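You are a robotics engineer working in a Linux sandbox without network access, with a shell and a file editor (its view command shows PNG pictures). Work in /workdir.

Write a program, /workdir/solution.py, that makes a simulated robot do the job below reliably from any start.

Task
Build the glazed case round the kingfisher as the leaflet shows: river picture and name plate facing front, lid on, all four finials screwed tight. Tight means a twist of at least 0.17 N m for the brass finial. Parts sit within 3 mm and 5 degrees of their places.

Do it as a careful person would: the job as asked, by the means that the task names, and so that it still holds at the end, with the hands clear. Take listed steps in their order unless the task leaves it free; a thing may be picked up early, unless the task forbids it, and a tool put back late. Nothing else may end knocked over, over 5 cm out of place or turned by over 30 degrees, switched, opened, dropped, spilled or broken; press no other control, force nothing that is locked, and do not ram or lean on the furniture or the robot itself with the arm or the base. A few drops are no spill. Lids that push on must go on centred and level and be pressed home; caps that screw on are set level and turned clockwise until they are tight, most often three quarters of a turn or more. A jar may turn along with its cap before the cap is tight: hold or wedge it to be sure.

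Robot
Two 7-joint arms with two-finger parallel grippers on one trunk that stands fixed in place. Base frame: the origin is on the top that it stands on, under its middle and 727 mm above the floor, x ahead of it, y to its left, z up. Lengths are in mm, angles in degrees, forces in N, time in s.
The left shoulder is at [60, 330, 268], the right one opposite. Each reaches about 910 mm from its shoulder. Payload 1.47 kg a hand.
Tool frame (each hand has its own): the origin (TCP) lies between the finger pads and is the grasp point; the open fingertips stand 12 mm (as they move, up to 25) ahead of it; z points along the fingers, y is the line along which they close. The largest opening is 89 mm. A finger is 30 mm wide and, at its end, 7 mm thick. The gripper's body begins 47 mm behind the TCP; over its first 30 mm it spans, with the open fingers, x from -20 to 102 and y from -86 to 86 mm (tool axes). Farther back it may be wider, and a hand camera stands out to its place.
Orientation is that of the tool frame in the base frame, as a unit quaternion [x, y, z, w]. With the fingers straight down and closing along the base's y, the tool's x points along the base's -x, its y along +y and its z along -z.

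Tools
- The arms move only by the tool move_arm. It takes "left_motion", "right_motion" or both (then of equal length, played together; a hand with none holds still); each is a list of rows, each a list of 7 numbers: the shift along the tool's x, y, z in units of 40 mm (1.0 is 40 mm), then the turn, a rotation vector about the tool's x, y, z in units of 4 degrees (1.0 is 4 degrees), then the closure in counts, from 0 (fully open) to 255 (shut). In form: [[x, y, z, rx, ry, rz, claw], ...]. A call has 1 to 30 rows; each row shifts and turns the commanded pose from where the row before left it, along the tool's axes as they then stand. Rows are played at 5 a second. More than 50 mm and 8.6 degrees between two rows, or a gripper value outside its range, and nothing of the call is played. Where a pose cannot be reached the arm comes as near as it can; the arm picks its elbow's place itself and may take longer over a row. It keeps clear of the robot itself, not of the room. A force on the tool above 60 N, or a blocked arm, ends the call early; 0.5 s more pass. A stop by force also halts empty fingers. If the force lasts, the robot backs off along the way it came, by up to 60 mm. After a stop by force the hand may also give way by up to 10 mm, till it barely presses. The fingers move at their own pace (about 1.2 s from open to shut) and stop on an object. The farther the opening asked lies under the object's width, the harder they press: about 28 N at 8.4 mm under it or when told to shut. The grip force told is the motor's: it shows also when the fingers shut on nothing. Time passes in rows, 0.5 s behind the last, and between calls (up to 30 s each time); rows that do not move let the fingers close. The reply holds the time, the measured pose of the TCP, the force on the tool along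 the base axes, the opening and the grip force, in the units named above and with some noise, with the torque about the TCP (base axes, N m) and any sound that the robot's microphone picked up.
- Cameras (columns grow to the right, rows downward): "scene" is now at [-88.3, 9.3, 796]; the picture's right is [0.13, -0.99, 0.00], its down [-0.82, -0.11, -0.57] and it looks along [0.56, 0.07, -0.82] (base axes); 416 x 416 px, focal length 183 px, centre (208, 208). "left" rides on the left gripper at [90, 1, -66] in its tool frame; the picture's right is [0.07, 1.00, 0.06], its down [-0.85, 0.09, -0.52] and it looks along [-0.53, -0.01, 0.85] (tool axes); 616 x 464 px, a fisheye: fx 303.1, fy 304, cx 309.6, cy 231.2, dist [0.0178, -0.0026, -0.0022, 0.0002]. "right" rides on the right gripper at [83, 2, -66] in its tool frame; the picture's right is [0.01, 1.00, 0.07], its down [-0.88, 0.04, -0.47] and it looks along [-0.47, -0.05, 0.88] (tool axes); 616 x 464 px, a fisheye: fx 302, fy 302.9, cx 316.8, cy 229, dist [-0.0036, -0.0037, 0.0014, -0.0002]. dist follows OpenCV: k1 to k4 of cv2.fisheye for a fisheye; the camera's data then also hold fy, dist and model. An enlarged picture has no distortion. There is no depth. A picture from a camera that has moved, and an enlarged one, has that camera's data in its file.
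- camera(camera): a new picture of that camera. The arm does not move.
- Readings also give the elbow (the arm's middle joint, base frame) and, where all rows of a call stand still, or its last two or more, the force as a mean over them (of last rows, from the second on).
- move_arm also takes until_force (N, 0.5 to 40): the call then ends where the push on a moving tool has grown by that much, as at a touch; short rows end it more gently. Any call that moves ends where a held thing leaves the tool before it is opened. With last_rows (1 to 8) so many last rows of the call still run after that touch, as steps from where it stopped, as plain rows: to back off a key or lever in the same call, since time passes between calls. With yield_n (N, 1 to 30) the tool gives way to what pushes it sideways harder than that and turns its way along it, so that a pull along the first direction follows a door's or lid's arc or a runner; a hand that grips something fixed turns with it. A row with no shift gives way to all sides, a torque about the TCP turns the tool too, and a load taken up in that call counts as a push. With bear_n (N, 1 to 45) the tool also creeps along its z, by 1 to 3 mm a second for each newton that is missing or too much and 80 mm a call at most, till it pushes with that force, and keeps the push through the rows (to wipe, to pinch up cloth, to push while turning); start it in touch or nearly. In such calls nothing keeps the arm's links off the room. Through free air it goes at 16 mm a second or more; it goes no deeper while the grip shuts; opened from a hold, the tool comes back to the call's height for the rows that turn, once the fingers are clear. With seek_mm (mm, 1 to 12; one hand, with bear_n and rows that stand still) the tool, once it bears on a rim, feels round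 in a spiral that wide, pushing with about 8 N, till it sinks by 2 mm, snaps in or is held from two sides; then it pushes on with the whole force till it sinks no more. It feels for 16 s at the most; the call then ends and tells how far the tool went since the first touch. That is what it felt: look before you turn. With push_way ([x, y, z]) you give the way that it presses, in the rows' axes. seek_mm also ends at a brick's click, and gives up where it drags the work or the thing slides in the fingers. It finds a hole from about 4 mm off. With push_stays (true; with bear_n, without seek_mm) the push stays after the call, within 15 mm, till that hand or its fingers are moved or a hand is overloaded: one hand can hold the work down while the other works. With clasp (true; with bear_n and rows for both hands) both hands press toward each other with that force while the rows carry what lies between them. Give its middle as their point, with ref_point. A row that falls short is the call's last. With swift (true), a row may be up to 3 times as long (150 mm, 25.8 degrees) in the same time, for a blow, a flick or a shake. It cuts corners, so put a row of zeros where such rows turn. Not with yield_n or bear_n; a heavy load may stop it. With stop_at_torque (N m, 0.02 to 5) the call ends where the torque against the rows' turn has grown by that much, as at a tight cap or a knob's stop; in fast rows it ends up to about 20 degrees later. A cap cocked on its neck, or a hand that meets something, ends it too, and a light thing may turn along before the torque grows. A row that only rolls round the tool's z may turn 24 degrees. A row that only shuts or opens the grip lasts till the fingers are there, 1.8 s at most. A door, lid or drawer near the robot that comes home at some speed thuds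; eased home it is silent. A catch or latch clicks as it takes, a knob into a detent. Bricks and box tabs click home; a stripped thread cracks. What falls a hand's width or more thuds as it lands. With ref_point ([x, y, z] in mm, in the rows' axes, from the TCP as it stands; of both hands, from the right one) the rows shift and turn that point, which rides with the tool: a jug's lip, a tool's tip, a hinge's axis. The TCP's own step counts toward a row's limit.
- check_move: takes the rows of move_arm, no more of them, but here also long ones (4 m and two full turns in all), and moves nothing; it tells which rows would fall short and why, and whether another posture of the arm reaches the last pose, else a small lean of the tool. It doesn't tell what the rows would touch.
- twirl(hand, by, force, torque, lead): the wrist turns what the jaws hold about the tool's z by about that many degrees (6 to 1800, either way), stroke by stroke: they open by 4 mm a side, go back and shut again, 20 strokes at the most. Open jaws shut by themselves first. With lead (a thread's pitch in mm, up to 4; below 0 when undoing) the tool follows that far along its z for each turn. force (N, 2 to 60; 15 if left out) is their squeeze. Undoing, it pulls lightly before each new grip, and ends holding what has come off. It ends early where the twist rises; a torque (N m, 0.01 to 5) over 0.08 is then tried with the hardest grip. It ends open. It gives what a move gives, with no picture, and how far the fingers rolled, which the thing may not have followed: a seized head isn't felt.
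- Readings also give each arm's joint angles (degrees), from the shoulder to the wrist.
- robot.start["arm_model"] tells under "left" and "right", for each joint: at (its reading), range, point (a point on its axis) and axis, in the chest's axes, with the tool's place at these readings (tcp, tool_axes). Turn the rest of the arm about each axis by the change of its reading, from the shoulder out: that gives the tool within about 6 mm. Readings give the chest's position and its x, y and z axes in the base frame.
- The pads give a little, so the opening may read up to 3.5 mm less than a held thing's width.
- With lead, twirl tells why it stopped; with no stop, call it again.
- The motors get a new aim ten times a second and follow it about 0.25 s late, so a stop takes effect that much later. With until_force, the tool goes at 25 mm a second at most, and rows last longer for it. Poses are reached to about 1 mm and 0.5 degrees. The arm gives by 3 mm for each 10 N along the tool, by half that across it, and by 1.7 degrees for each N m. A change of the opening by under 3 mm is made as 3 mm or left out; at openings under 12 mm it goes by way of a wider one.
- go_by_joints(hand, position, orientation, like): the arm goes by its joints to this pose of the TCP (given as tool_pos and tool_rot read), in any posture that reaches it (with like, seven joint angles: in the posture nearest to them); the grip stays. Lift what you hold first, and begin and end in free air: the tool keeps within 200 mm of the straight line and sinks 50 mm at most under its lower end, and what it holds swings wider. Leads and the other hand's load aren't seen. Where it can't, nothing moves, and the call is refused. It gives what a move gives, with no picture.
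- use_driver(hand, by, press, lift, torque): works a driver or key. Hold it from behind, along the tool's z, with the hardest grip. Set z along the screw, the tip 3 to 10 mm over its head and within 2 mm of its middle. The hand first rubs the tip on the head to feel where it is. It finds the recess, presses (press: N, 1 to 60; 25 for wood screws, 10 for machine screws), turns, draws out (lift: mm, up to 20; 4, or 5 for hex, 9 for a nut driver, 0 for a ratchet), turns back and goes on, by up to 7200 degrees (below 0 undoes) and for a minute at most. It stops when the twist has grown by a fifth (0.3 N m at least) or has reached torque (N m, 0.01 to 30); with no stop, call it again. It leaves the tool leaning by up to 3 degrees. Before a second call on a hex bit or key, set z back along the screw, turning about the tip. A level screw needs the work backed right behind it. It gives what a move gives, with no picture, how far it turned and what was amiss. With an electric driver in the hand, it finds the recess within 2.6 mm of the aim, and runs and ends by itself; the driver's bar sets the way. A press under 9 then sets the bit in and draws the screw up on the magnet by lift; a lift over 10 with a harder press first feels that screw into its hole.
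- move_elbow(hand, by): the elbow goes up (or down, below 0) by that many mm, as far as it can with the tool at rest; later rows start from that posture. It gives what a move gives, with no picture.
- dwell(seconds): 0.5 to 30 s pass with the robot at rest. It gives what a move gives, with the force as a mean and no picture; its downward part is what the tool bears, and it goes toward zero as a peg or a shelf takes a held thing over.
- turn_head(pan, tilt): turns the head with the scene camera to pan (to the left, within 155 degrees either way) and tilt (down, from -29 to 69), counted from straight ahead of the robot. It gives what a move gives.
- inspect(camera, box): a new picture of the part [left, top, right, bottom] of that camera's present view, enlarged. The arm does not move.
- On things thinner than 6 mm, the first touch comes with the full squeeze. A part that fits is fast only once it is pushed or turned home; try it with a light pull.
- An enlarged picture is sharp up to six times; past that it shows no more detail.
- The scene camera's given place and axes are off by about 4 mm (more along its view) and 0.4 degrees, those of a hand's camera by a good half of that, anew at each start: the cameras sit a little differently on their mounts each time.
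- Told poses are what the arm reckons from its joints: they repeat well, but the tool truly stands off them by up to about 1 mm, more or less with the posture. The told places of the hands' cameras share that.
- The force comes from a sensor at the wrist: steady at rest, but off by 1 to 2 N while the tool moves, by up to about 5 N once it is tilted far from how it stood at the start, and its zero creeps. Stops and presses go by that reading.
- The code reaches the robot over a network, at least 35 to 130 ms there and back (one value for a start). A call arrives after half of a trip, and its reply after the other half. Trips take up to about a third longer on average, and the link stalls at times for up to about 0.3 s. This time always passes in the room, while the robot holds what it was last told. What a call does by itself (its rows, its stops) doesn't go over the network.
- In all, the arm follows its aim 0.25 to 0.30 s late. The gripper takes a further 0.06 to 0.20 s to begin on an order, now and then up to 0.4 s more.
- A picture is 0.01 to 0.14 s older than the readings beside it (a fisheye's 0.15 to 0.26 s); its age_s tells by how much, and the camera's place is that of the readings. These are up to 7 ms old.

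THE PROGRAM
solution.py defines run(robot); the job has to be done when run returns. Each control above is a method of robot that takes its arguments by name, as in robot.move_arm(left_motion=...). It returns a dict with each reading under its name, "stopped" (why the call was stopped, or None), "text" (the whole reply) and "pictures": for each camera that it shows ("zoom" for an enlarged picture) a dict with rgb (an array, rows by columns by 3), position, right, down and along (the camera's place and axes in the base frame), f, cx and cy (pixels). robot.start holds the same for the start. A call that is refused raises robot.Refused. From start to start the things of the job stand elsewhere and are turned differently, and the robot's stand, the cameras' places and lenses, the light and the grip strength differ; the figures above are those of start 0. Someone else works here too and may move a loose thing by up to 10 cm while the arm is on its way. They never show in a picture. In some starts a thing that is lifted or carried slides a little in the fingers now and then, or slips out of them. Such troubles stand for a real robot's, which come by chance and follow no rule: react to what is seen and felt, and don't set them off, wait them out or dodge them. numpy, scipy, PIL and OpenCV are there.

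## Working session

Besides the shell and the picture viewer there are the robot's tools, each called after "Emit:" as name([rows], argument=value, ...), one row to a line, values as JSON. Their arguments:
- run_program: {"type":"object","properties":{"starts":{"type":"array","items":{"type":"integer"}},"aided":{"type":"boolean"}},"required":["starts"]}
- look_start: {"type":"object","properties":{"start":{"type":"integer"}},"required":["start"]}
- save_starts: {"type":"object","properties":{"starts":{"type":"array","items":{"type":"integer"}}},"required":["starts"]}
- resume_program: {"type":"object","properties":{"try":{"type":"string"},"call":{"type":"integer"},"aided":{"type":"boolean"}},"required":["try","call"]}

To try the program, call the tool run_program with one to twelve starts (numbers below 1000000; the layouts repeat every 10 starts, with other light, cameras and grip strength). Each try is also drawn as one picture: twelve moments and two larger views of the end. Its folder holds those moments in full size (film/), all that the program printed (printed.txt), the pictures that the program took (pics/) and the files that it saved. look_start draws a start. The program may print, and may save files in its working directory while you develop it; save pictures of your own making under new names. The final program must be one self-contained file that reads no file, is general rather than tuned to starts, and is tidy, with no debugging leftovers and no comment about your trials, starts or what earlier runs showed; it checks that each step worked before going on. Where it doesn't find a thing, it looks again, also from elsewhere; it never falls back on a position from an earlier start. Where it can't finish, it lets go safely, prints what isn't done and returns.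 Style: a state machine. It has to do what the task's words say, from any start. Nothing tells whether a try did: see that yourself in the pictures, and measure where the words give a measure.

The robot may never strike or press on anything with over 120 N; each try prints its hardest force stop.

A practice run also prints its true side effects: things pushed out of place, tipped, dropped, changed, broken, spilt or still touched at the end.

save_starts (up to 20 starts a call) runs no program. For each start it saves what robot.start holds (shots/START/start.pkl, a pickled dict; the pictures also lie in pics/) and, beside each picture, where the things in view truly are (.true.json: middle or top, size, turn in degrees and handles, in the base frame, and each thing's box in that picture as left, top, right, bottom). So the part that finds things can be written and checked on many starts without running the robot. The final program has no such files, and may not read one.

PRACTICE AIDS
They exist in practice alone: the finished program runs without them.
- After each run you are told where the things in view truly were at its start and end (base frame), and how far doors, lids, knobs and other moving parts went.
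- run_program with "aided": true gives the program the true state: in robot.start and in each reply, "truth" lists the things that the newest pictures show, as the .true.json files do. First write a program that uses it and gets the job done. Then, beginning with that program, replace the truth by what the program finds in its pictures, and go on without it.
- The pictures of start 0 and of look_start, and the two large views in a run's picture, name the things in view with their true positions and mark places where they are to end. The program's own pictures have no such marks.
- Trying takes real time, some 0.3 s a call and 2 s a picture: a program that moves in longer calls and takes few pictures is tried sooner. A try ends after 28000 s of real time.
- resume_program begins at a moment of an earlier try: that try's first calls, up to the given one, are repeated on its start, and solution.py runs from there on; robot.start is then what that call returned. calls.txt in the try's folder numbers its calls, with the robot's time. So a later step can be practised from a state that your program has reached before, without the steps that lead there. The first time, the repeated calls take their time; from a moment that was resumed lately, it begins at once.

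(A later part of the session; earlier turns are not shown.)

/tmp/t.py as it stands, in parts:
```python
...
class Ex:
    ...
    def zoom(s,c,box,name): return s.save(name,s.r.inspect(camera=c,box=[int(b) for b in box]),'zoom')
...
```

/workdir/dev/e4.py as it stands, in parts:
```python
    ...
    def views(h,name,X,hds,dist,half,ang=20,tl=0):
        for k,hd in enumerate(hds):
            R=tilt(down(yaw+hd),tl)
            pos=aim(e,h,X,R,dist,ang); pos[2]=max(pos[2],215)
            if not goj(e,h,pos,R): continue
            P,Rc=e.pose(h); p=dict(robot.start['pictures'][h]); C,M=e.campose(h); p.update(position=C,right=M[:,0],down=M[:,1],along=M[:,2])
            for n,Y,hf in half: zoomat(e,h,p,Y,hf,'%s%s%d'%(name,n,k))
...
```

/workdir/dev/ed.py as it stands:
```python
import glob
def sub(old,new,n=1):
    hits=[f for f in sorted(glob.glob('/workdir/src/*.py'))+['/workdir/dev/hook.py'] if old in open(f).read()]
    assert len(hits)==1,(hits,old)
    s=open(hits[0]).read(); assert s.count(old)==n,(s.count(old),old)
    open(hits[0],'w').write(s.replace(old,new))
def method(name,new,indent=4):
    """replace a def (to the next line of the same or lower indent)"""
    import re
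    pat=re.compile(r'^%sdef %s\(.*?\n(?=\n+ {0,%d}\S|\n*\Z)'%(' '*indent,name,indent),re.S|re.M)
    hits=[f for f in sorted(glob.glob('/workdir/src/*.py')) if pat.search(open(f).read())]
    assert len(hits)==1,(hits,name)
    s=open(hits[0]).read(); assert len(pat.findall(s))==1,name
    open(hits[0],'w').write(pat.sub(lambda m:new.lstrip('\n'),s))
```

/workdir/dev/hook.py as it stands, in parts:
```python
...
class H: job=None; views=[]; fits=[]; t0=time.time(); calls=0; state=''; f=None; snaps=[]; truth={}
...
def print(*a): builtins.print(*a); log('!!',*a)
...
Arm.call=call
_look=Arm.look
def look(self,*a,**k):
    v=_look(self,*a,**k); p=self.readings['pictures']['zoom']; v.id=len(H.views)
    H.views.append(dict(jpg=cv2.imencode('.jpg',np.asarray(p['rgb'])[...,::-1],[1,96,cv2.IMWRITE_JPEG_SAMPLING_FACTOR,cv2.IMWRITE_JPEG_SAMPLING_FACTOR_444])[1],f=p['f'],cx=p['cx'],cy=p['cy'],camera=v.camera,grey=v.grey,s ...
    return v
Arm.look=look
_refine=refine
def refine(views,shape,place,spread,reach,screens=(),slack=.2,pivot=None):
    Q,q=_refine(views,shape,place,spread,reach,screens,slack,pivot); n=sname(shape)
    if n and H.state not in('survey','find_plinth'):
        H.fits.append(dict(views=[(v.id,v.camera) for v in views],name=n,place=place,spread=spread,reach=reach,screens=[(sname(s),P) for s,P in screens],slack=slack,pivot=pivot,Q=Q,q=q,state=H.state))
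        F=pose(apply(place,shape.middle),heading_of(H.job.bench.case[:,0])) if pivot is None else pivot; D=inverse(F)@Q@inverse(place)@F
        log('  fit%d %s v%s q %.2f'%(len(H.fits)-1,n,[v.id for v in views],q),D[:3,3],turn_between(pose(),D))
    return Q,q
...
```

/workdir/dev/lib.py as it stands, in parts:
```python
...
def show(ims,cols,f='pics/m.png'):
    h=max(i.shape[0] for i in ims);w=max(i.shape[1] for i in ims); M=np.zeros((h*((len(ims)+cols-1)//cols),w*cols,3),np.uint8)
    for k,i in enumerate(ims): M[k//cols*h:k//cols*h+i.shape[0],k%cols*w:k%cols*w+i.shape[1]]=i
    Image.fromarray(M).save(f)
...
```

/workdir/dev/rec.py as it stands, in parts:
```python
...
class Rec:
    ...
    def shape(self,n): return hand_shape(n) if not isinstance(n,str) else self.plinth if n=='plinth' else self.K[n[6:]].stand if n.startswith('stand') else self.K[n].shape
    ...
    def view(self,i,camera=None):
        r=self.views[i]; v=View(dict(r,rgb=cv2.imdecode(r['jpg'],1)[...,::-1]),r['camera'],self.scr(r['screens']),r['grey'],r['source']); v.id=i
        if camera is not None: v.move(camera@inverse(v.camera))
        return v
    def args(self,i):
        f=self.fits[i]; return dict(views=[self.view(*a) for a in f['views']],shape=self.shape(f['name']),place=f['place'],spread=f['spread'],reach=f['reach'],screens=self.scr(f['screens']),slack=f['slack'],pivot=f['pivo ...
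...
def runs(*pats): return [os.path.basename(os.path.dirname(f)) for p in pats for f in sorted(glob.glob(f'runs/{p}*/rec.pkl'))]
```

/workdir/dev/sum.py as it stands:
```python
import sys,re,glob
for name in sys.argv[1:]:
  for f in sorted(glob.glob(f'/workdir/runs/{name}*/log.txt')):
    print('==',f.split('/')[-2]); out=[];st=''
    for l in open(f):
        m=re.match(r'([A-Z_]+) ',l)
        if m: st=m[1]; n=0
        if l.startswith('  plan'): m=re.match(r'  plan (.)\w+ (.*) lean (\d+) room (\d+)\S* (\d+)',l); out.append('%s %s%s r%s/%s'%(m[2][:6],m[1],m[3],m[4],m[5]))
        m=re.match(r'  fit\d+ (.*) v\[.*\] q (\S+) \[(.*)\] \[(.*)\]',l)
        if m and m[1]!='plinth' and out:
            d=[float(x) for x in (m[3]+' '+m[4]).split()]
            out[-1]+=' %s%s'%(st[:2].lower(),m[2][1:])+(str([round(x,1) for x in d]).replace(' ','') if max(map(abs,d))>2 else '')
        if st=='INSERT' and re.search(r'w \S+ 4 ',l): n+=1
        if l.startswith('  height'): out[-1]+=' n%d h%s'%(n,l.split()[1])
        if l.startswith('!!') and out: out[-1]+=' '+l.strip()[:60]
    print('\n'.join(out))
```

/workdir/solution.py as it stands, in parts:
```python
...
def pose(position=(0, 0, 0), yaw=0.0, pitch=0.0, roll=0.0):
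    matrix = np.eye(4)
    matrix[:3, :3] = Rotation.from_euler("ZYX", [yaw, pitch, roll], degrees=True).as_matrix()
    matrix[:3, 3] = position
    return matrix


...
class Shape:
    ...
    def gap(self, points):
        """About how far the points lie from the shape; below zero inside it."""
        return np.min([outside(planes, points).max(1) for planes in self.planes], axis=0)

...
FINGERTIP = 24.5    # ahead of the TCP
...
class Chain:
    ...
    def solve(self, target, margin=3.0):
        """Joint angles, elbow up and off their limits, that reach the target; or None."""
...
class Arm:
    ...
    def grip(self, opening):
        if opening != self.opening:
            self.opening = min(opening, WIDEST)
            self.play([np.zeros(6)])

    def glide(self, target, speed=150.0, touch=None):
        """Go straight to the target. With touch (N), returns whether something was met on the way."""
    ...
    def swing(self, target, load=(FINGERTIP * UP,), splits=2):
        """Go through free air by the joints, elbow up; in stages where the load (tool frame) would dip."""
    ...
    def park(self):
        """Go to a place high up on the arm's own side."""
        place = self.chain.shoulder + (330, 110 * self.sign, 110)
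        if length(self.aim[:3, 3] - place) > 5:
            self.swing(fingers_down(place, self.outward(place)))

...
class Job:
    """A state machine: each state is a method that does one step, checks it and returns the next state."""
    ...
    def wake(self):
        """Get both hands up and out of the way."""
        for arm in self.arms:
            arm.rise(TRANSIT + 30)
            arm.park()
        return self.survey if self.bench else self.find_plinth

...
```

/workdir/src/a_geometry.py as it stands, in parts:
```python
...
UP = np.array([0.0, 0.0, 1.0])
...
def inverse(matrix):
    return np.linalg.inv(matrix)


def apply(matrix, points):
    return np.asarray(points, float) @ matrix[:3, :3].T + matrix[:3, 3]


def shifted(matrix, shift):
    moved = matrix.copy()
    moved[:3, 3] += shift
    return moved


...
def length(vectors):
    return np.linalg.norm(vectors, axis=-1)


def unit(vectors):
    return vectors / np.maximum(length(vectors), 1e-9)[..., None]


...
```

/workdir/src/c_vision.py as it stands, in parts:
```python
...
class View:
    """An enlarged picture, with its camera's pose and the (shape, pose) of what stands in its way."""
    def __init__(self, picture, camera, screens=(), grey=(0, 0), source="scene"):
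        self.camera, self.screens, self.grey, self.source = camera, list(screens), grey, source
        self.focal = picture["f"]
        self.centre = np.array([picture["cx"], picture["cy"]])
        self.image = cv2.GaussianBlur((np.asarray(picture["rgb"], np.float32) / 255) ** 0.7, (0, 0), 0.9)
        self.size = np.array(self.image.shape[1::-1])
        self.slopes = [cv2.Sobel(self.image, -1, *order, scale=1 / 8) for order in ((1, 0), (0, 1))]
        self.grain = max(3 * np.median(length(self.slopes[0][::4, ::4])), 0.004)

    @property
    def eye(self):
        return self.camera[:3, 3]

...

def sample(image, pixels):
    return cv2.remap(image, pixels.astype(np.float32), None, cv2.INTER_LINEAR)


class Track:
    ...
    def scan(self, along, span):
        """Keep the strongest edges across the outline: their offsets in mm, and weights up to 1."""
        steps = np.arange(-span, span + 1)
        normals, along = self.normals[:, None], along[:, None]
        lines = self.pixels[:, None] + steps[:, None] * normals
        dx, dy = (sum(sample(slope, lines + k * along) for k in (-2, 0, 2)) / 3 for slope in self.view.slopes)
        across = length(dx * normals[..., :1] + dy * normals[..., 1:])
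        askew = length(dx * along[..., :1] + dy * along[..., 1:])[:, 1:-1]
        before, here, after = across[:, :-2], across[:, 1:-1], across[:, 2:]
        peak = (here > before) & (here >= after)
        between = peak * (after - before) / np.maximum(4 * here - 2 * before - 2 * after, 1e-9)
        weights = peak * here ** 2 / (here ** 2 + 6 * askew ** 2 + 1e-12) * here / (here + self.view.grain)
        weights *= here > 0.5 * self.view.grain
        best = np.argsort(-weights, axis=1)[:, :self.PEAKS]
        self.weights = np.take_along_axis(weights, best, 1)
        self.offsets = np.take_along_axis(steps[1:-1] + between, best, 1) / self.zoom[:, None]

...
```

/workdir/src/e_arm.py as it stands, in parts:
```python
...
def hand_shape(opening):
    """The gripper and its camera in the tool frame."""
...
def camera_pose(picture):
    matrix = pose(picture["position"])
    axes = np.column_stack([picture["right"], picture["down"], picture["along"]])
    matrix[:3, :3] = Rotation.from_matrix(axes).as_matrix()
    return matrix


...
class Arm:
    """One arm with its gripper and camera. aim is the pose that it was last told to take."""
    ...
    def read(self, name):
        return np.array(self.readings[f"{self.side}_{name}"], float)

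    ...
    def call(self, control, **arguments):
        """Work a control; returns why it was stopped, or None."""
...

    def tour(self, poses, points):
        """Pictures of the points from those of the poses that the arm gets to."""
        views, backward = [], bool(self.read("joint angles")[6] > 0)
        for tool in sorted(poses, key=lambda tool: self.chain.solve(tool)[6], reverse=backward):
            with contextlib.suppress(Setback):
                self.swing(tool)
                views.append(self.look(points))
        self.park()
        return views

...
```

```bash
cd /workdir && cat dev/lib.py dev/data.py; python dev/sum.py 019 018_start42; ls runs/019_start45; ls runs/019_start45/pics | wc -l; head -c 1500 runs/019_start45/printed.txt
```

```text
import sys,pickle,glob,time,os
import numpy as np, cv2
from PIL import Image
np.set_printoptions(precision=2,suppress=True,linewidth=170)
for f in sorted(glob.glob('/workdir/src/[a-y]_*.py')): exec(compile(open(f).read(),f,'exec'))
def overlay(v,items,screens=(),crop=None,size=500):
    im=np.clip(v.image*255,0,255).astype(np.uint8); P=[]
    for shape,place in items:
        t=Track(v,shape,place,1.5,screens)
        if len(t.points): P.append((t.pixels,t.normals,(t.weights*np.exp(-.5*(t.offsets/np.hypot(.2,.6/t.zoom)[:,None])**2)).max(1)))
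    o=np.zeros(2);w=616
    if crop and P:
        A=np.vstack([p[0] for p in P]); w=int(min(616,(A.max(0)-A.min(0)).max()*1.15+20)); o=np.clip((A.max(0)+A.min(0))/2-w/2,0,616-w).astype(int)
    o=o.astype(int);k=size/w; im=cv2.resize(im[o[1]:o[1]+w,o[0]:o[0]+w],(size,size),interpolation=cv2.INTER_CUBIC if k>1 else cv2.INTER_AREA)
    for px,n,g in P:
        for p,q in zip(px,g): cv2.circle(im,tuple(int(round(c*16)) for c in (p-o+.5)*k-.5),12,(0,255,0) if q>.3 else (255,0,255),-1,cv2.LINE_AA,4)
    return im
def show(ims,cols,f='pics/m.png'):
    h=max(i.shape[0] for i in ims);w=max(i.shape[1] for i in ims); M=np.zeros((h*((len(ims)+cols-1)//cols),w*cols,3),np.uint8)
    for k,i in enumerate(ims): M[k//cols*h:k//cols*h+i.shape[0],k%cols*w:k%cols*w+i.shape[1]]=i
    Image.fromarray(M).save(f)
CAL=pickle.load(open('/workdir/dev/cal7.pkl','rb'))
def old(f,h,cal=True):
    """exploration picture as a View in design units, plinth frame, z=0 on the tray"""
    p,_,l=pickle.load(open(f,'rb')); x=CAL[h]
    T=np.eye(4);T[:3,:3]=Rotation.from_quat(l[h+'_tool_rot']).as_matrix();T[:3,3]=l[h+'_tool_pos']
    C=np.eye(4);C[:3,:3]=np.c_[p['right'],p['down'],p['along']];C[:3,3]=p['position']
    if not cal: return View(p,C)
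    C[:3,:3]=Rotation.from_rotvec(T[:3,:3]@np.radians(x[3:6])).as_matrix()@C[:3,:3]; C[:3,3]+=T[:3,:3]@x[:3]
    K=inverse(pose(x[6:9],x[9])); C=K@C;T=K@T
    for M in(C,T): M[:3,3]=M[:3,3]/.928+UP*38
    return View(p,C)
exec(open('dev/lib.py').read())
NAMES={'case plinth':'plinth','grooved pillar':'pillar','wide pane':'wide pane','narrow pane':'narrow pane','painted backdrop':'backdrop','kingfisher name plate':'name plate','case lid':'lid','brass finial':'finial','river pebble':'pebble','reed tuft':'reed tuft','kingfisher':'kingfisher'}
def truths(rec):
    out={}
    for r in rec:
        T=r['truth']; T=T['things'] if isinstance(T,dict) else T
        for t in T or []: out[(t['name'],tuple(t['centre']))]=t
    return [dict(t,kind=NAMES[t['name']]) for t in out.values() if t['name'] in NAMES]
def true_pose(t,shape): return pose(t['centre'],t['yaw'],0,-t['tilt'])@pose(-shape.middle)
def view(r,corr=None):
    return View(r['pic'],camera_pose(r['pic'])@(np.eye(4) if corr is None else corr[r['side']]),[(hand_shape(round(w)),T) for T,w in r['tools'].values()])
def sets():
    for run,sts in((11,(20,21,26,29)),(10,(22,23,25,27,28))):
        cal=pickle.load(open(f'dev/cal{run}.pkl','rb'))
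        for st in sts:
            rec=pickle.load(open(f'runs/0{run}_start{st}/rec.pkl','rb')); T=truths(rec); t=[t for t in T if t['kind']=='plinth'][0]; s=t['size'][0]/216
            P0=pose(t['centre'][:2]+[t['foot_top_z'][0]],t['yaw'])@pose((0,8*s,0))
            K={k.name:k for k in part_kinds(s)+[Kind('plinth',plinth_shape(s),360,{})]}
            V={h:[view(r,cal[st]) for r in rec if r['tag']=='survey' and r['side']==h] for h in('left','right')}
            yield st,rec,s,P0,K,V,[(K[t['kind']],true_pose(t,K[t['kind']].shape)) for t in T]
== 019_start43
name p r36 r15/6 ap.99 ap.00 al.86[0.9,-0.3,-0.6,-0.1,-3.2,-0.2] al.85 n1 h-0.3 ve.94
pebble l12 r12/17 ap.90 ap.88 al.83 al.93 n1 h0.3 ve.90
reed t l24 r20/12 ap.91 ap.92 al.75 al.82 n1 h0.0 ve.83
kingfi l0 r20/20 ap.80 ap.75 al.63 al.69 n2 h-0.4 ve.70
pillar l0 r19/13 ap.89 ap.86 al.74[0.6,-0.4,3.4,-0.2,-0.3,-0.2] al.74 !! insert: the pillar sticks 19 mm over its seat al.80 al.82 !! insert: the pillar sticks 16 mm over its seat al.80 al.81 !! insert: the pillar sticks 16 mm over its seat al.80 al.83 !! insert: the pillar sticks 14 mm over its seat al.81 al.82 !! insert: the pillar sticks 14 mm over its seat al.82[-0.1,-0.3,5.1,-0.2,-0.1,0.1] al.82 !! insert: the pillar sticks 9 mm over its seat !! Not done: pillar x 4, backdrop x 1, wide pane x 1, narrow !! sim 490 real 780
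== 019_start45
name p r36 r20/5 ap.00 ap.97 !! approach: the arm fell short
name p l0 r20/7 ap.94 ap.97 !! approach: the name plate is not where it was
name p r0 r19/6 ap.97 ap.99 al.82 al.78 n1 h-0.1 ve.84
pebble l12 r20/17 ap.90 ap.75 al.80 al.91 n1 h0.5 ve.85
reed t l24 r20/11 ap.88 ap.92 al.80 al.80 n1 h-0.3 ve.82
kingfi l0 r20/20 ap.83 ap.78 al.61[-0.3,-0.2,-0.4,0.1,0.7,-2.7] al.68 n1 h-0.0 ve.72
pillar r12 r15/13 ap.90 ap.91 al.84 al.84 n1 h-0.5 ve.80
pillar r12 r17/13 ap.89 ap.89 al.81 al.82 n1 h-0.8 ve.81
pillar r0 r15/13 ap.88 ap.88 al.87 al.87 n1 h-0.9 ve.85
pillar r0 r20/13 ap.91 ap.87 al.86 al.87 n1 h-0.5 ve.85
backdr r0 r16/15 ap.93 ap.94 al.57 al.61 n1 h-0.5 ve.88
wide p r0 r20/17 ap.93[-0.5,2.9,0.1,-1.3,-0.1,0.2] ap.91 al.76 al.72 n1 h-1.1 ve.91
narrow l0 r20/20 ap.93[0.7,2.5,-0.0,-1.6,-0.0,0.1] ap.92 al.53[-3.8,0.1,0.9,0.2,0.9,-0.1] al.71 n1 h-0.9 ve.76
narrow r12 r20/17 ap.97[0.3,3.0,0.0,-1.9,0.1,0.3] ap.91 al.90[-2.1,-0.2,1.2,0.0,0.0,0.1] al.80 n1 h-0.9 ve.93
lid l0 r20/20 ap.97 ap.95 al.78 al.80 n1 h0.6 ve.81
finial l0 r20/15 ap.93 ap.80 al.60 al.57 n1 h7.2 ve.63
finial l0 r19/15 ap.89 ap.19[-2.9,3.7,0.0,0.0,-0.0,0.0] !! approach: the finial is not where it was
finial l0 r15/15 ap.90 ap.76 al.60 al.58 n1 h7.6 ve.65
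finial l0 r11/15 ap.90 ap.72 al.57 al.55 n1 h7.1 ve.63
finial l0 r17/15 ap.95 ap.77 al.57 al.54 !! insert: the finial sticks 8 mm over its seat al.58 al.53 n1 h7.4 ve.58 !! The case is built and all four finials are tight. !! sim 1898 real 3588
== 019_start46
name p r36 r11/5 ap.98 ap.91 al.79[3.2,-0.4,-2.4,-0.2,-5.8,-0.2] al.83 n3 h-0.7 ve.90 !! choose: no pebble is to be seen !! choose: no pebble is to be seen !! choose: no pebble is to be seen !! choose: no pebble is to be seen !! choose: no pebble is to be seen !! choose: no pebble is to be seen !! Not done: pebble x 1, reed tuft x 1, kingfisher x 1, pill !! sim 408 real 505
== 019_start52
name p r12 r14/18 ap.47[2.8,-3.8,-0.0,-0.5,-0.0,-0.0] ap.92[6.9,4.2,-0.3,0.9,0.0,-0.2] al.80[-1.7,-0.9,1.5,-0.1,-3.8,-0.4] al.75 n1 h0.6 ve.90 !! choose: no pebble is to be seen
pebble l12 r12/17 ap.92 ap.87 al.78 al.84 n1 h-0.4 ve.80
reed t l12 r20/8 ap.94 ap.93 al.67 al.74 n1 h-0.2 ve.80
kingfi l0 r20/19 ap.81 ap.78 al.67 al.66[0.0,0.5,0.4,-0.8,-0.3,-2.6] n5 h-0.9 ve.71[1.1,0.7,-1.9,0.9,-0.9,2.1] !! verify: the kingfisher does not sit in its place !! choose: no kingfisher is to be seen !! choose: no kingfisher is to be seen !! choose: no kingfisher is to be seen !! choose: no kingfisher is to be seen !! choose: no kingfisher is to be seen !! Not done: kingfisher x 1, pillar x 4, backdrop x 1, wide  !! sim 684 real 877
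== 018_start42
name p r0 r15/6 ap.98 ap.91 al.83 al.84 n1 h-0.2 ve.86
pebble l12 r15/16 ap.90 ap.94 !! carry: the part slipped out of the fingers
pebble l12 r20/16 ap.66 ap.69 al.48[-4.2,-0.2,6.0,0.2,-2.4,0.0] al.61 !! insert: the pebble does not find its way in al.47[-1.8,-0.3,3.4,0.2,-2.9,0.0] al.68 !! insert: the pebble sticks 3 mm over its seat al.55 al.61 !! insert: the arm fell short !! recover: the arm fell short
pebble l12 r8/11 ap.76[-3.0,1.7,-0.0,-0.0,-0.0,-0.1] ap.39 !! pick: the fingers missed the pebble !! Not done: pebble x 1, reed tuft x 1, kingfisher x 1, pill !! sim 478 real 692
calls.txt
film
film.png
log.txt
pics
printed.txt
rec.pkl
solution.py
498
approach: the arm fell short
approach: the name plate is not where it was
approach: the finial is not where it was
insert: the finial sticks 8 mm over its seat
The case is built and all four finials are tight.
sim 1898 real 3588
```

View /workdir/start0/pics/000_scene.png

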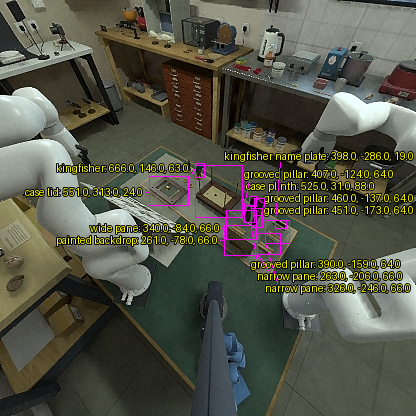

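```bash
cd /workdir && cat > /tmp/a.py <<'E'
exec(open('dev/rec.py').read())
R=Rec('019_start46')
ids=[i for i,v in enumerate(R.views) if v['state']=='survey'][:8]
print(ids,[round(R.views[i]['f']) for i in ids])
show([cv2.resize(cv2.imdecode(R.views[i]['jpg'],1)[...,::-1],(480,480),interpolation=cv2.INTER_AREA) for i in ids],4)
E
python /tmp/a.py; grep -E "^[A-Z_]+ " runs/019_start45/log.txt | head -40
```

```text
[14, 15, 16, 17, 18, 19, 20, 21] [411, 396, 411, 395, 414, 410, 414, 411]
WAKE  #0 t 0 real 0
FIND_PLINTH  #3 t 8 real 7
SURVEY  #49 t 67 real 77
CHOOSE  #75 t 109 real 129
APPROACH name plate #75 t 109 real 130
RECOVER name plate #83 t 131 real 149
WAKE  #84 t 132 real 150
SURVEY  #86 t 138 real 155
CHOOSE  #112 t 178 real 204
APPROACH name plate #112 t 178 real 204
RECOVER name plate #119 t 199 real 222
WAKE  #120 t 200 real 223
SURVEY  #122 t 206 real 229
CHOOSE  #148 t 242 real 278
APPROACH name plate #148 t 242 real 279
PICK name plate #156 t 265 real 298
CARRY name plate #159 t 270 real 306
ALIGN name plate #162 t 278 real 319
INSERT name plate #173 t 286 real 336
RELEASE name plate #179 t 292 real 347
VERIFY name plate #182 t 296 real 354
CHOOSE  #186 t 297 real 357
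APPROACH pebble #186 t 297 real 362
PICK pebble #195 t 316 real 380
CARRY pebble #200 t 322 real 387
ALIGN pebble #204 t 330 real 397
INSERT pebble #215 t 338 real 411
RELEASE pebble #219 t 342 real 421
VERIFY pebble #222 t 347 real 427
CHOOSE  #226 t 348 real 431
APPROACH reed tuft #226 t 348 real 437
PICK reed tuft #236 t 367 real 454
CARRY reed tuft #243 t 377 real 465
ALIGN reed tuft #246 t 384 real 475
INSERT reed tuft #257 t 391 real 489
RELEASE reed tuft #263 t 398 real 499
VERIFY reed tuft #266 t 402 real 504
CHOOSE  #270 t 403 real 507
APPROACH kingfisher #270 t 403 real 508
PICK kingfisher #279 t 416 real 520
```

View /workdir/pics/m.png

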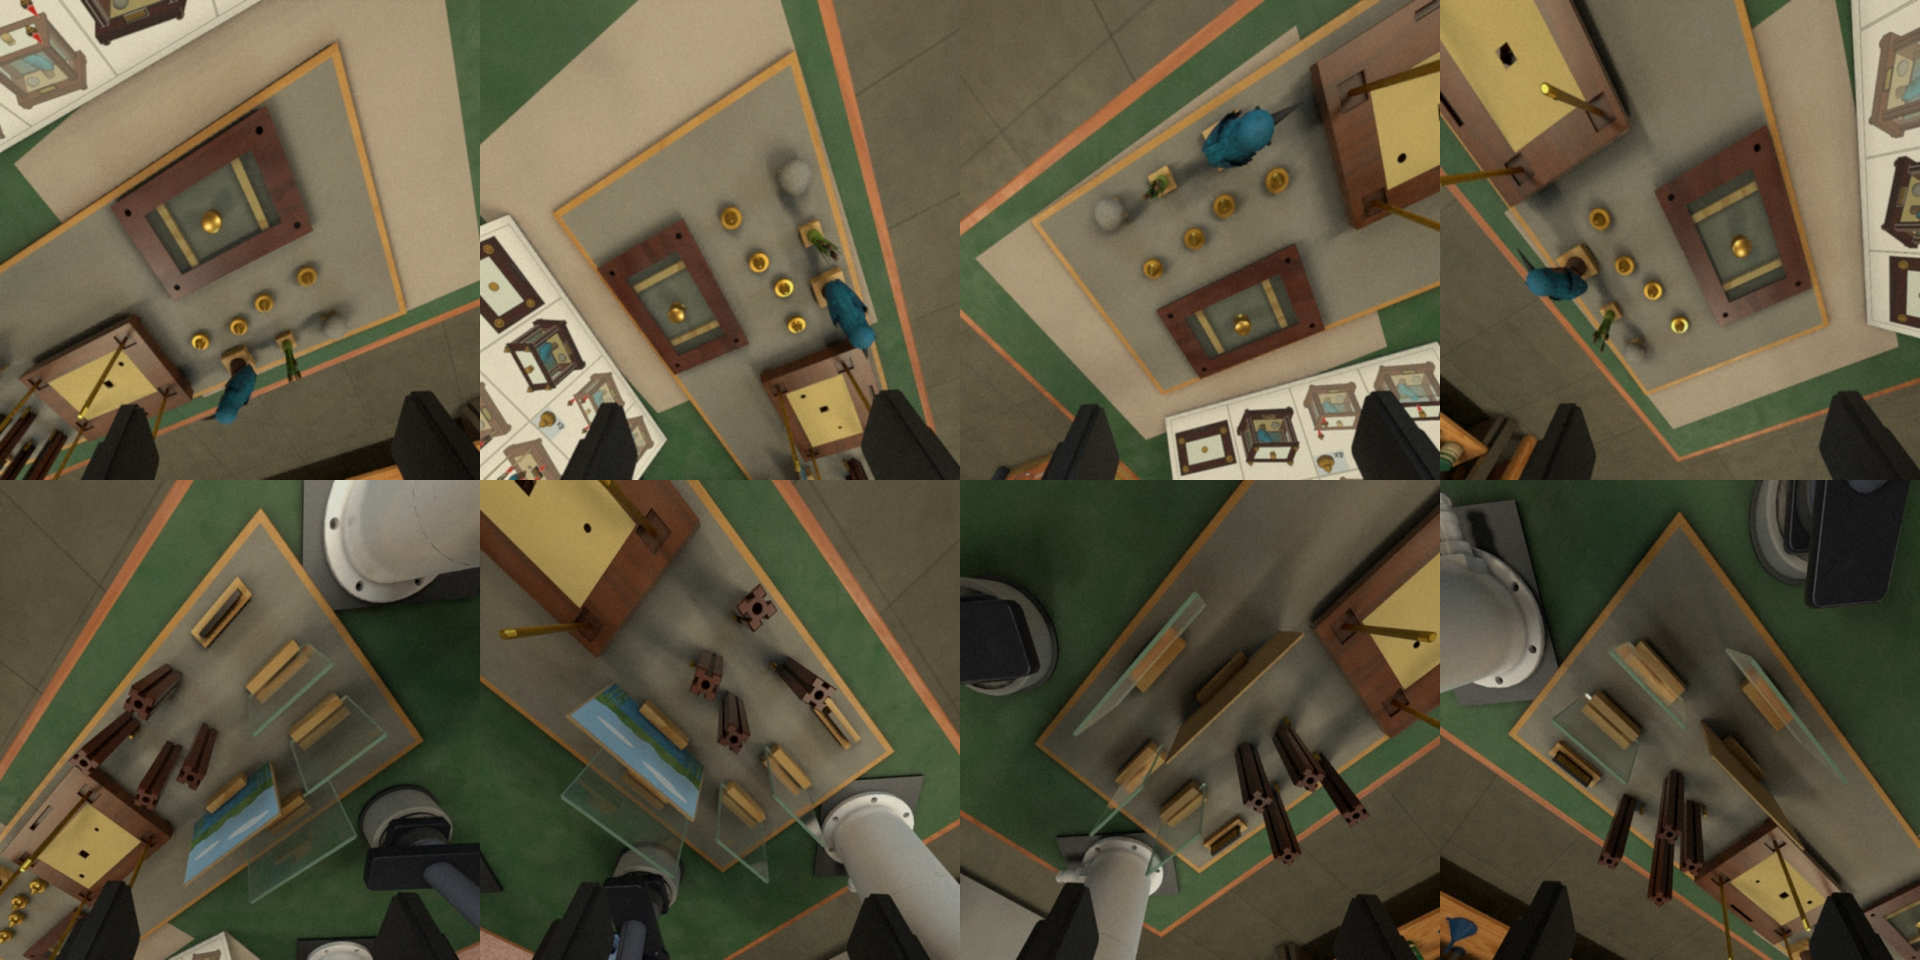

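```bash
cd /workdir && cat > /tmp/a.py <<'E'
exec(open('dev/rec.py').read())
R=Rec('019_start45')
def K(r,d=0): return np.array([[r['f'],0,r['cx']+d],[0,r['f'],r['cy']+d],[0,0,1]])@r['camera'][:3,:3].T
n=0;ims=[]
for i in range(len(R.views)-1):
    a,b=R.views[i:i+2]
    if a['source']==b['source'] and length(a['camera'][:3,3]-b['camera'][:3,3])<.5 and b['f']>2*a['f']:
        A,B=[cv2.imdecode(r['jpg'],1).astype(np.float32) for r in(a,b)]
        W=cv2.warpPerspective(A,K(b)@inverse(K(a)),(616,616),flags=cv2.INTER_CUBIC)
        g=[cv2.GaussianBlur(x.mean(2),(0,0),s) for x,s in((W,2),(B,4))]
        cc,M=cv2.findTransformECC(g[0],g[1],np.eye(2,3,dtype=np.float32),cv2.MOTION_TRANSLATION)
        ratio=cv2.blur(B.mean(2),(80,80))/cv2.blur(W.mean(2),(80,80))
        print(i,a['source'],a['cx'],a['cy'],round(a['f']),round(b['f']),M[:,2],'expect if .5: %.2f'%(.5*(b['f']/a['f']-1)),ratio[[40,308,570,40,570],[40,308,570,570,40]],B.mean((0,1))/W.mean((0,1)))
        n+=1
        if n>14: break
print(open(sorted(glob.glob('runs/019_start45/pics/*zoom.json'))[5]).read()[:700])
E
python /tmp/a.py
```

```text
Traceback (most recent call last):
  File "/tmp/a.py", line 11, in <module>
    cc,M=cv2.findTransformECC(g[0],g[1],np.eye(2,3,dtype=np.float32),cv2.MOTION_TRANSLATION)
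         ~~~~~~~~~~~~~~~~~~~~^^^^^^^^^^^^^^^^^^^^^^^^^^^^^^^^^^^^^^^^^^^^^^^^^^^^^^^^^^^^^^^
cv2.error: OpenCV(4.12.0) /io/opencv/modules/video/src/ecc.cpp:589: error: (-7:Iterations do not converge) The algorithm stopped before its convergence. The correlation is going to be minimized. Images may be uncorrelated or non-overlapped in function 'findTransformECC'
```

```bash
cd /workdir && sed -i "s/and b\['f'\]>2\*a\['f'\]:/and b['f']>2*a['f'] and b['call']==a['call']+1 and a['state']=='verify':/" /tmp/a.py && python /tmp/a.py
```

```text
51 left 372.2 678.3 632 1266 [0.42 0.53] expect if .5: 0.50 [0.93 0.9  0.9  0.92 0.92] [0.92 0.92 0.93]
106 left 388.9 706.3 701 1435 [-0.06 -0.04] expect if .5: 0.52 [1.04 1.06 1.04 1.06 1.01] [1.04 1.05 1.04]
117 left 207.5 698.5 675 1424 [0.22 0.25] expect if .5: 0.55 [0.99 0.95 0.97 0.96 0.97] [0.98 0.98 0.98]
194 right 186.9 708.3 739 1556 [0.05 0.07] expect if .5: 0.55 [0.97 0.97 0.97 0.96 0.97] [0.97 0.97 0.97]
215 right 379.0 686.9 726 1554 [0.39 0.55] expect if .5: 0.57 [1.01 1.03 1.   1.02 1.  ] [1.01 1.01 1.01]
243 right 529.0 763.4 777 1560 [0.91 0.66] expect if .5: 0.50 [0.98 1.    inf  inf 6.57] [1.35 1.35 1.33]
{"position": [326.2, -91.5, 267.0], "right": [-0.7529, 0.6582, 0.0028], "down": [0.4402, 0.5002, 0.7456], "along": [0.4893, 0.5626, -0.6664], "f": 483.6, "cx": 233.2, "cy": 374.6, "age_s": 0.174}/tmp/a.py:12: RuntimeWarning: divide by zero encountered in divide
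  ratio=cv2.blur(B.mean(2),(80,80))/cv2.blur(W.mean(2),(80,80))
```

```bash
cd /workdir && cat > /tmp/a.py <<'E'
exec(open('dev/rec.py').read())
def K(r,d=0): return np.array([[r['f'],0,r['cx']+d],[0,r['f'],r['cy']+d],[0,0,1]])
out=[]
for name in runs('018','019'):
  R=Rec(name)
  for i in range(len(R.views)-1):
    a,b=R.views[i:i+2]
    if a['source']==b['source'] and b['f']>1.8*a['f'] and b['call']==a['call']+1:
        A,B=[cv2.imdecode(r['jpg'],1).astype(np.float32) for r in(a,b)]
        W=cv2.warpPerspective(A,K(b)@inverse(K(a)),(616,616),flags=cv2.INTER_CUBIC)
        if (W.sum(2)==0).mean()>.001: continue
        g=[cv2.GaussianBlur(x.mean(2),(0,0),s) for x,s in((W,2),(B,3))]
        cc,M=cv2.findTransformECC(g[0],g[1],np.eye(2,3,dtype=np.float32),cv2.MOTION_TRANSLATION)
        out.append([*(M[:,2]/(b['f']/a['f']-1)),B.mean()/W.mean(),W.mean()/A.mean(),b['f']/a['f']])
out=np.array(out); print(len(out),np.median(out,0),out.std(0)); print(np.corrcoef(out[:,2],out[:,3])[0,1]); print(out[out[:,4]>2.2][:15])
E
python /tmp/a.py
```

```text
31 [0.37 0.29 1.02 1.04 2.03] [0.2  0.23 0.07 0.14 0.14]
-0.38615077292832134
[[0.27 0.18 1.12 0.81 2.38]
 [0.23 0.2  1.14 0.93 2.29]
 [0.16 0.1  0.98 1.14 2.22]]
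```

```bash
cd /workdir && cat > /tmp/a.py <<'E'
exec(open('dev/rec.py').read())
R=Rec('018_start42')
L=[(c,t) for c,t in R.truth if 'pebble' in t['name']]
for c,t in L[:1]+L[3:6]: print(c,t)
print(sorted({t['name'] for c,t in R.truth}))
print(R.snaps[0]['case'][:3,3])
i=[k for k,f in enumerate(R.fits) if f['name']=='pebble' and f['state']=='approach']
show([cv2.resize(cv2.imdecode(R.views[R.fits[k]['views'][0][0]]['jpg'],1)[...,::-1],(300,300),interpolation=cv2.INTER_AREA) for k in i],6)
E
python /tmp/a.py; grep -n -B12 -A3 "slipped" runs/018_start42/log.txt | cut -c1-330
```

```text
1 {'name': 'river pebble', 'centre': [775.0, 224.0, 20.0], 'size': [34.0, 34.0, 28.0], 'yaw': 2.0, 'tilt': 0, 'foot_top_z': [6.0, 34.0]}
132 {'name': 'river pebble', 'centre': [661.0, 249.0, 17.0], 'size': [34.0, 34.0, 28.0], 'yaw': 104.0, 'tilt': 138, 'foot_top_z': [-10.0, 43.0]}
133 {'name': 'river pebble', 'centre': [662.0, 242.0, 17.0], 'size': [34.0, 34.0, 28.0], 'yaw': 46.0, 'tilt': 138, 'foot_top_z': [-10.0, 43.0]}
171 {'name': 'river pebble', 'centre': [662.0, 242.0, 16.0], 'size': [34.0, 34.0, 28.0], 'yaw': 46.0, 'tilt': 137, 'foot_top_z': [-10.0, 43.0]}
['brass finial', 'case lid', 'case plinth', 'grooved pillar', 'kingfisher', 'kingfisher name plate', 'narrow pane', 'painted backdrop', 'reed tuft', 'river pebble', 'wide pane']
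[528.89   0.97   1.72]
55-    #120 l move P [ 19.6 152.  342.3] F [-2.3 -0.4  0.4] w 45.6  
56-  fit14 pebble v[33] q 0.90 [-0.9  0.8 -0. ] [ 0.  0. -0.]
57-    #124 l move P [327.3 -65.2  74.2] F [-0.7  0.1 -0.6] w 45.6  
58-  fit15 pebble v[34] q 0.94 [-0.5 -0.8 -0.1] [-0.  0.  0.]
59-    #127 l move P [326.2 -64.6  72.1] F [-0.4  0.2 -0.7] w 45.6  
60-PICK pebble #127 t 195 real 270
61-    #128 l move P [327.1 -64.6  43.4] F [-0.4  0.3 -0.4] w 45.6 6 
62-    #129 l move P [325.6 -65.   42.8] F [-0.3  0.  -0.5] w 45.6  
63-    #130 l move P [325.3 -65.4  43.5] F [-0.5  0.3 -0.3] w 33.6  
64-    #131 l move P [324.9 -64.9  66.2] F [-0.7  0.  -0.9] w 33.6  
65-CARRY pebble #131 t 200 real 279
66-    #132 l move P [324.1 -63.6 217.8] F [-0.6  0.3 -0.6] w 0.0  heard: thud | stopped in row 6 (left hand): the held thing left the tool; the commanded pose is now the measured one
67:!! carry: the part slipped out of the fingers
68-RECOVER pebble #132 t 202 real 283
69-    #133 l move P [324.7 -63.9 238.3] F [-0.5  0.  -0.7] w 0.0  
70-WAKE  #133 t 203 real 286
```

View /workdir/pics/m.png

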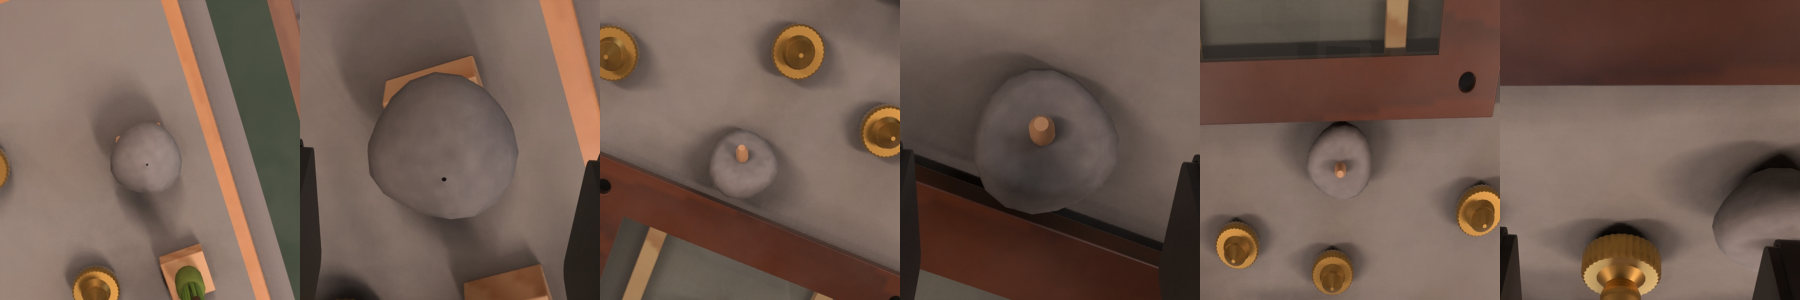

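```bash
cd /workdir && cp -r src /tmp/src_019 && cat > /tmp/e.py <<'E'
exec(open('dev/ed.py').read())
sub('''        self.centre = np.array([picture["cx"], picture["cy"]])
        self.image''','''        self.centre = np.array([picture["cx"], picture["cy"]]) - 0.5
        self.image''')
sub('''        self.slopes = [cv2.Sobel(self.image, -1, *order, scale=1 / 8) for order in ((1, 0), (0, 1))]
        self.grain = max(3 * np.median(length(self.slopes[0][::4, ::4])), 0.004)
''','''        self.grain = max(3 * np.median(length(cv2.Sobel(self.image, -1, 1, 0, scale=1 / 8)[::4, ::4])), 0.004)
''')
sub('''        dx, dy = (sum(sample(slope, lines + k * along) for k in (-2, 0, 2)) / 3 for slope in self.view.slopes)
        across = length(dx * normals[..., :1] + dy * normals[..., 1:])
        askew = length(dx * along[..., :1] + dy * along[..., 1:])[:, 1:-1]
        before, here, after = across[:, :-2], across[:, 1:-1], across[:, 2:]
''','''        taps = [lines + k * along for k in np.linspace(-1, 1, 5) * max(2, 1.2 * np.median(self.zoom))]
        image = self.view.image
        across, askew = (length(sum(sample(image, tap + way) - sample(image, tap - way) for tap in taps)) / 10
                         for way in (normals, along))
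        before, here, after, askew = across[:, :-2], across[:, 1:-1], across[:, 2:], askew[:, 1:-1]
''')
sub('''def sample(image, pixels):''','''def stitch(whole, tiles, factor=2.5):
    """A picture made finer by enlarged tiles of it, each brought to its brightness."""
    picture = dict(whole, **{key: whole[key] * factor for key in ("f", "cx", "cy")})
    coarse = cv2.resize(np.asarray(whole["rgb"], np.float32), None, fx=factor, fy=factor)
    total = np.dstack([coarse, np.ones_like(coarse[..., 0])]) / 100
    for tile in tiles:
        zoom = picture["f"] / tile["f"]
        warp = np.c_[zoom * np.eye(2), [picture[key] - 0.5 - zoom * (tile[key] - 0.5) for key in ("cx", "cy")]]
        fade = np.minimum.outer(*(np.clip(np.bartlett(n) * 12, 0, 1) for n in tile["rgb"].shape[:2]))[..., None]
        patch = cv2.warpAffine(np.float32(np.dstack([tile["rgb"] * fade, fade])), warp, coarse.shape[1::-1])
        patch[..., :3] *= (coarse * patch[..., 3:]).sum() / max(patch[..., :3].sum(), 1)
        total += patch
    return dict(picture, rgb=total[..., :3] / total[..., 3:])


def sample(image, pixels):''')
method('look','''
    def look(self, points, margin=6.0, fine=False):
        """An enlarged picture that takes in the points, and margin round them; a fine one is made of nine."""
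        if self.moved:
            self.call("dwell", seconds=0.6)
        focal, centre, size = self.lens
        local = apply(inverse(self.tool @ self.mount), points)
        pixels = centre + focal * unit(local[:, :2]) * np.arctan2(length(local[:, :2]), local[:, 2])[:, None]
        rim = (focal * margin / length(local))[:, None]
        low, high = np.clip([(pixels - rim).min(0), (pixels + rim).max(0)], centre - 200, centre + (200, 170))
        half = np.clip((high - low).max() / 2, 52, 170)
        middle = np.clip((low + high) / 2, half, size - half)
        picture = self.enlarge(middle, half)
        if fine:
            steps = np.array(list(itertools.product((-0.64, 0, 0.64), repeat=2)))
            picture = stitch(picture, [self.enlarge(middle + half * step, 0.36 * half) for step in steps])
        hands = [(hand_shape(round(arm.width)), arm.tool) for arm in (self, self.other)]
        return View(picture, shifted(camera_pose(picture), self.bias) @ self.correction, hands, self.grey, self.side)

    def enlarge(self, middle, half):
        self.call("inspect", camera=self.side, box=[int(edge) for edge in np.r_[middle - half, middle + half]])
        return self.readings["pictures"]["zoom"]
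''')
sub('def tour(self, poses, points):','def tour(self, poses, points, fine=False):')
sub('views.append(self.look(points))','views.append(self.look(points, fine=fine))')
sub('''_look=Arm.look
def look(self,*a,**k):
    v=_look(self,*a,**k); p=self.readings['pictures']['zoom']; v.id=len(H.views)
    H.views.append(dict(jpg=cv2.imencode('.jpg',np.asarray(p['rgb'])[...,::-1]''','''_look=Arm.look
_vi=View.__init__
def vi(self,picture,*a): H.pic=picture; _vi(self,picture,*a)
View.__init__=vi
def look(self,*a,**k):
    v=_look(self,*a,**k); p=H.pic; v.id=len(H.views)
    H.views.append(dict(jpg=cv2.imencode('.jpg',np.clip(np.round(p['rgb']),0,255).astype(np.uint8)[...,::-1]''')
E
python /tmp/e.py && cat > /tmp/a.py <<'E'
exec(open('dev/rec.py').read())
for name in ['019_start43','019_start45']:
    R=Rec(name); print(name)
    for i,f in enumerate(R.fits):
        if f['state']=='align' and f['name']!='plinth' and f['reach']>9:
            a=R.args(i); o=[]; t0=time.time()
            for d in (0,8,16,24):
                Q,q=refine(**dict(a,place=shifted(a['place'],-d*UP),reach=7))
                o.append('%.0f:%.2f'%((apply(a['place'],a['shape'].middle)-apply(Q,a['shape'].middle))[2],q))
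            print('  ',f['name'],'%.2f'%f['q'],*o,'%.1fs'%(time.time()-t0))
E
python /tmp/a.py
```

```text
019_start43
   name plate 0.86 -0:0.85 14:0.30 14:0.30 27:0.38 0.2s
   pebble 0.83 -1:0.85 8:0.58 17:0.38 23:0.47 0.2s
   reed tuft 0.75 -0:0.74 3:0.34 21:0.23 28:0.25 0.2s
   kingfisher 0.63 -0:0.61 3:0.38 16:0.34 20:0.31 0.2s
   pillar 0.74 3:0.74 8:0.76 17:0.76 25:0.82 0.3s
   pillar 0.80 2:0.80 9:0.83 20:0.88 20:0.88 0.3s
   pillar 0.80 2:0.81 9:0.83 17:0.87 23:0.79 0.3s
   pillar 0.80 0:0.82 6:0.82 16:0.87 22:0.78 0.4s
   pillar 0.81 -0:0.82 13:0.85 15:0.87 21:0.78 0.3s
   pillar 0.82 -0:0.82 13:0.84 15:0.87 21:0.78 0.3s
019_start45
   name plate 0.82 -1:0.83 3:0.41 14:0.25 26:0.32 0.2s
   pebble 0.80 -1:0.79 7:0.41 18:0.40 21:0.40 0.2s
   reed tuft 0.80 0:0.82 8:0.30 21:0.25 22:0.27 0.2s
   kingfisher 0.61 -1:0.60 12:0.35 14:0.30 27:0.34 0.2s
   pillar 0.84 -1:0.84 6:0.73 16:0.66 25:0.64 0.4s
   pillar 0.81 -1:0.81 6:0.69 13:0.65 24:0.61 0.4s
   pillar 0.87 -0:0.87 4:0.74 12:0.70 26:0.64 0.4s
   pillar 0.86 -1:0.86 7:0.73 16:0.68 28:0.67 0.4s
   backdrop 0.57 -0:0.56 8:0.43 15:0.36 23:0.35 0.3s
   wide pane 0.76 1:0.76 3:0.64 18:0.56 28:0.50 0.3s
   narrow pane 0.53 1:0.63 3:0.61 15:0.53 25:0.46 0.3s
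   narrow pane 0.90 1:0.92 2:0.86 11:0.77 26:0.66 0.3s
   lid 0.78 -1:0.76 2:0.37 12:0.21 26:0.21 0.6s
   finial 0.60 1:0.61 3:0.40 11:0.21 27:0.20 0.2s
   finial 0.60 1:0.61 9:0.23 11:0.23 23:0.16 0.2s
   finial 0.57 -0:0.59 7:0.25 14:0.30 23:0.23 0.2s
   finial 0.57 -0:0.56 8:0.26 14:0.21 24:0.17 0.2s
   finial 0.58 -0:0.58 3:0.42 10:0.22 23:0.17 0.2s
```

```bash
cd /workdir && cat > dev/x_hand.py <<'E'
def run(robot):
    np.set_printoptions(precision=1,suppress=True)
    J=Job(robot); J.wake(); A,B=J.arms
    def tool(tip,z,y):
        z=unit(np.array(z,float)); y=np.array(y,float); y=unit(y-z*(y@z)); T=pose(tip); T[:3,:3]=np.c_[np.cross(y,z),y,z]; return T@pose((0,0,-FINGERTIP))
    # part frame: B standard
    cases=dict(
      plate=(tool((0,-1.5,10),(0,-1,0),(-1,0,0)),53,tool((0,0,14),(0,0,-1),(0,1,0)),5),
      reed=(tool((0,-6,2),(0,-1,0),(-1,0,0)),14,tool((0,0,21),(0,0,-1),(1,0,0)),14),
      pillar=(tool((0,-8,40),(0,-1,0),(-1,0,0)),21,tool((0,0,94),(0,0,-1),(1,0,0)),21),
      peb180=(tool((0,0,16),(0,0,1),(1,0,0)),34,tool((0,0,2.5),(0,0,-1),(0,1,0)),34),
      peb138=(tool((0,-5,14),(0,-.67,.74),(-1,0,0)),34,tool((0,0,2.5),(0,0,-1),(0,1,0)),34))
    for name,(gA,wA,gB,wB) in cases.items():
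        if gA[2,0]>.1: gA=gA@pose(yaw=180)
        best=[]
        a=unit(gA[:3,2]-gB[:3,2]); F=np.eye(4); F[:3,:3]=Rotation.align_vectors([[1,0,0]],[a])[0].as_matrix()
        for h,spin,flip in itertools.product((-30,0,30),range(0,360,30),(0,180)):
            M=pose((420,60,340),-90+h,0,spin)@F; tA,tB=M@gA,M@gB@pose(yaw=flip)
            if max(tA[2,2],tB[2,2])>.1: continue
            j=[A.chain.solve(tA,10),B.chain.solve(tB,10),B.chain.solve(tB@pose((0,0,-100)),10)]
            if all(x is not None for x in j): best.append((sum(abs(x[4])/90+abs(x[6])/150 for x in j)+2*(tA[2,2]+tB[2,2]),tA,tB,j))
        print(name,len(best))
        if not best: continue
        _,tA,tB,j=min(best,key=lambda b:b[0]); print(j[0],j[1],'gap %.1f'%hand_shape(wA).gap(apply(inverse(tA)@tB,hand_shape(wB).skin)).min())
        try:
            A.grip(wA);B.grip(wB+12)
            A.swing(tA); B.swing(tB@pose((0,0,-110)))
            for d in (50,20,0):
                B.glide(tB@pose((0,0,-d)),touch=6); print(' ',d,(inverse(tB)@B.tool)[:3,3],(inverse(tA)@A.tool)[:3,3],B.read('ft_force'),J.readings['stopped'])
            B.grip(wB); print('  w',B.width,J.readings['stopped']); robot.camera(camera='right')
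            A.grip(wA+12); print('  w',A.width,J.readings['stopped'])
        except Setback as e: print('  !!',e,(inverse(tB)@B.tool)[:3,3],J.readings['text'][-300:])
        try:
            A.glide(A.aim@pose((0,0,-60))); B.glide(B.aim@pose((0,0,-60))); A.park();B.park()
        except Setback as e: print('  !!2',e)
E
cat src/*.py dev/x_hand.py > solution.py
```

```text
(no output)
```

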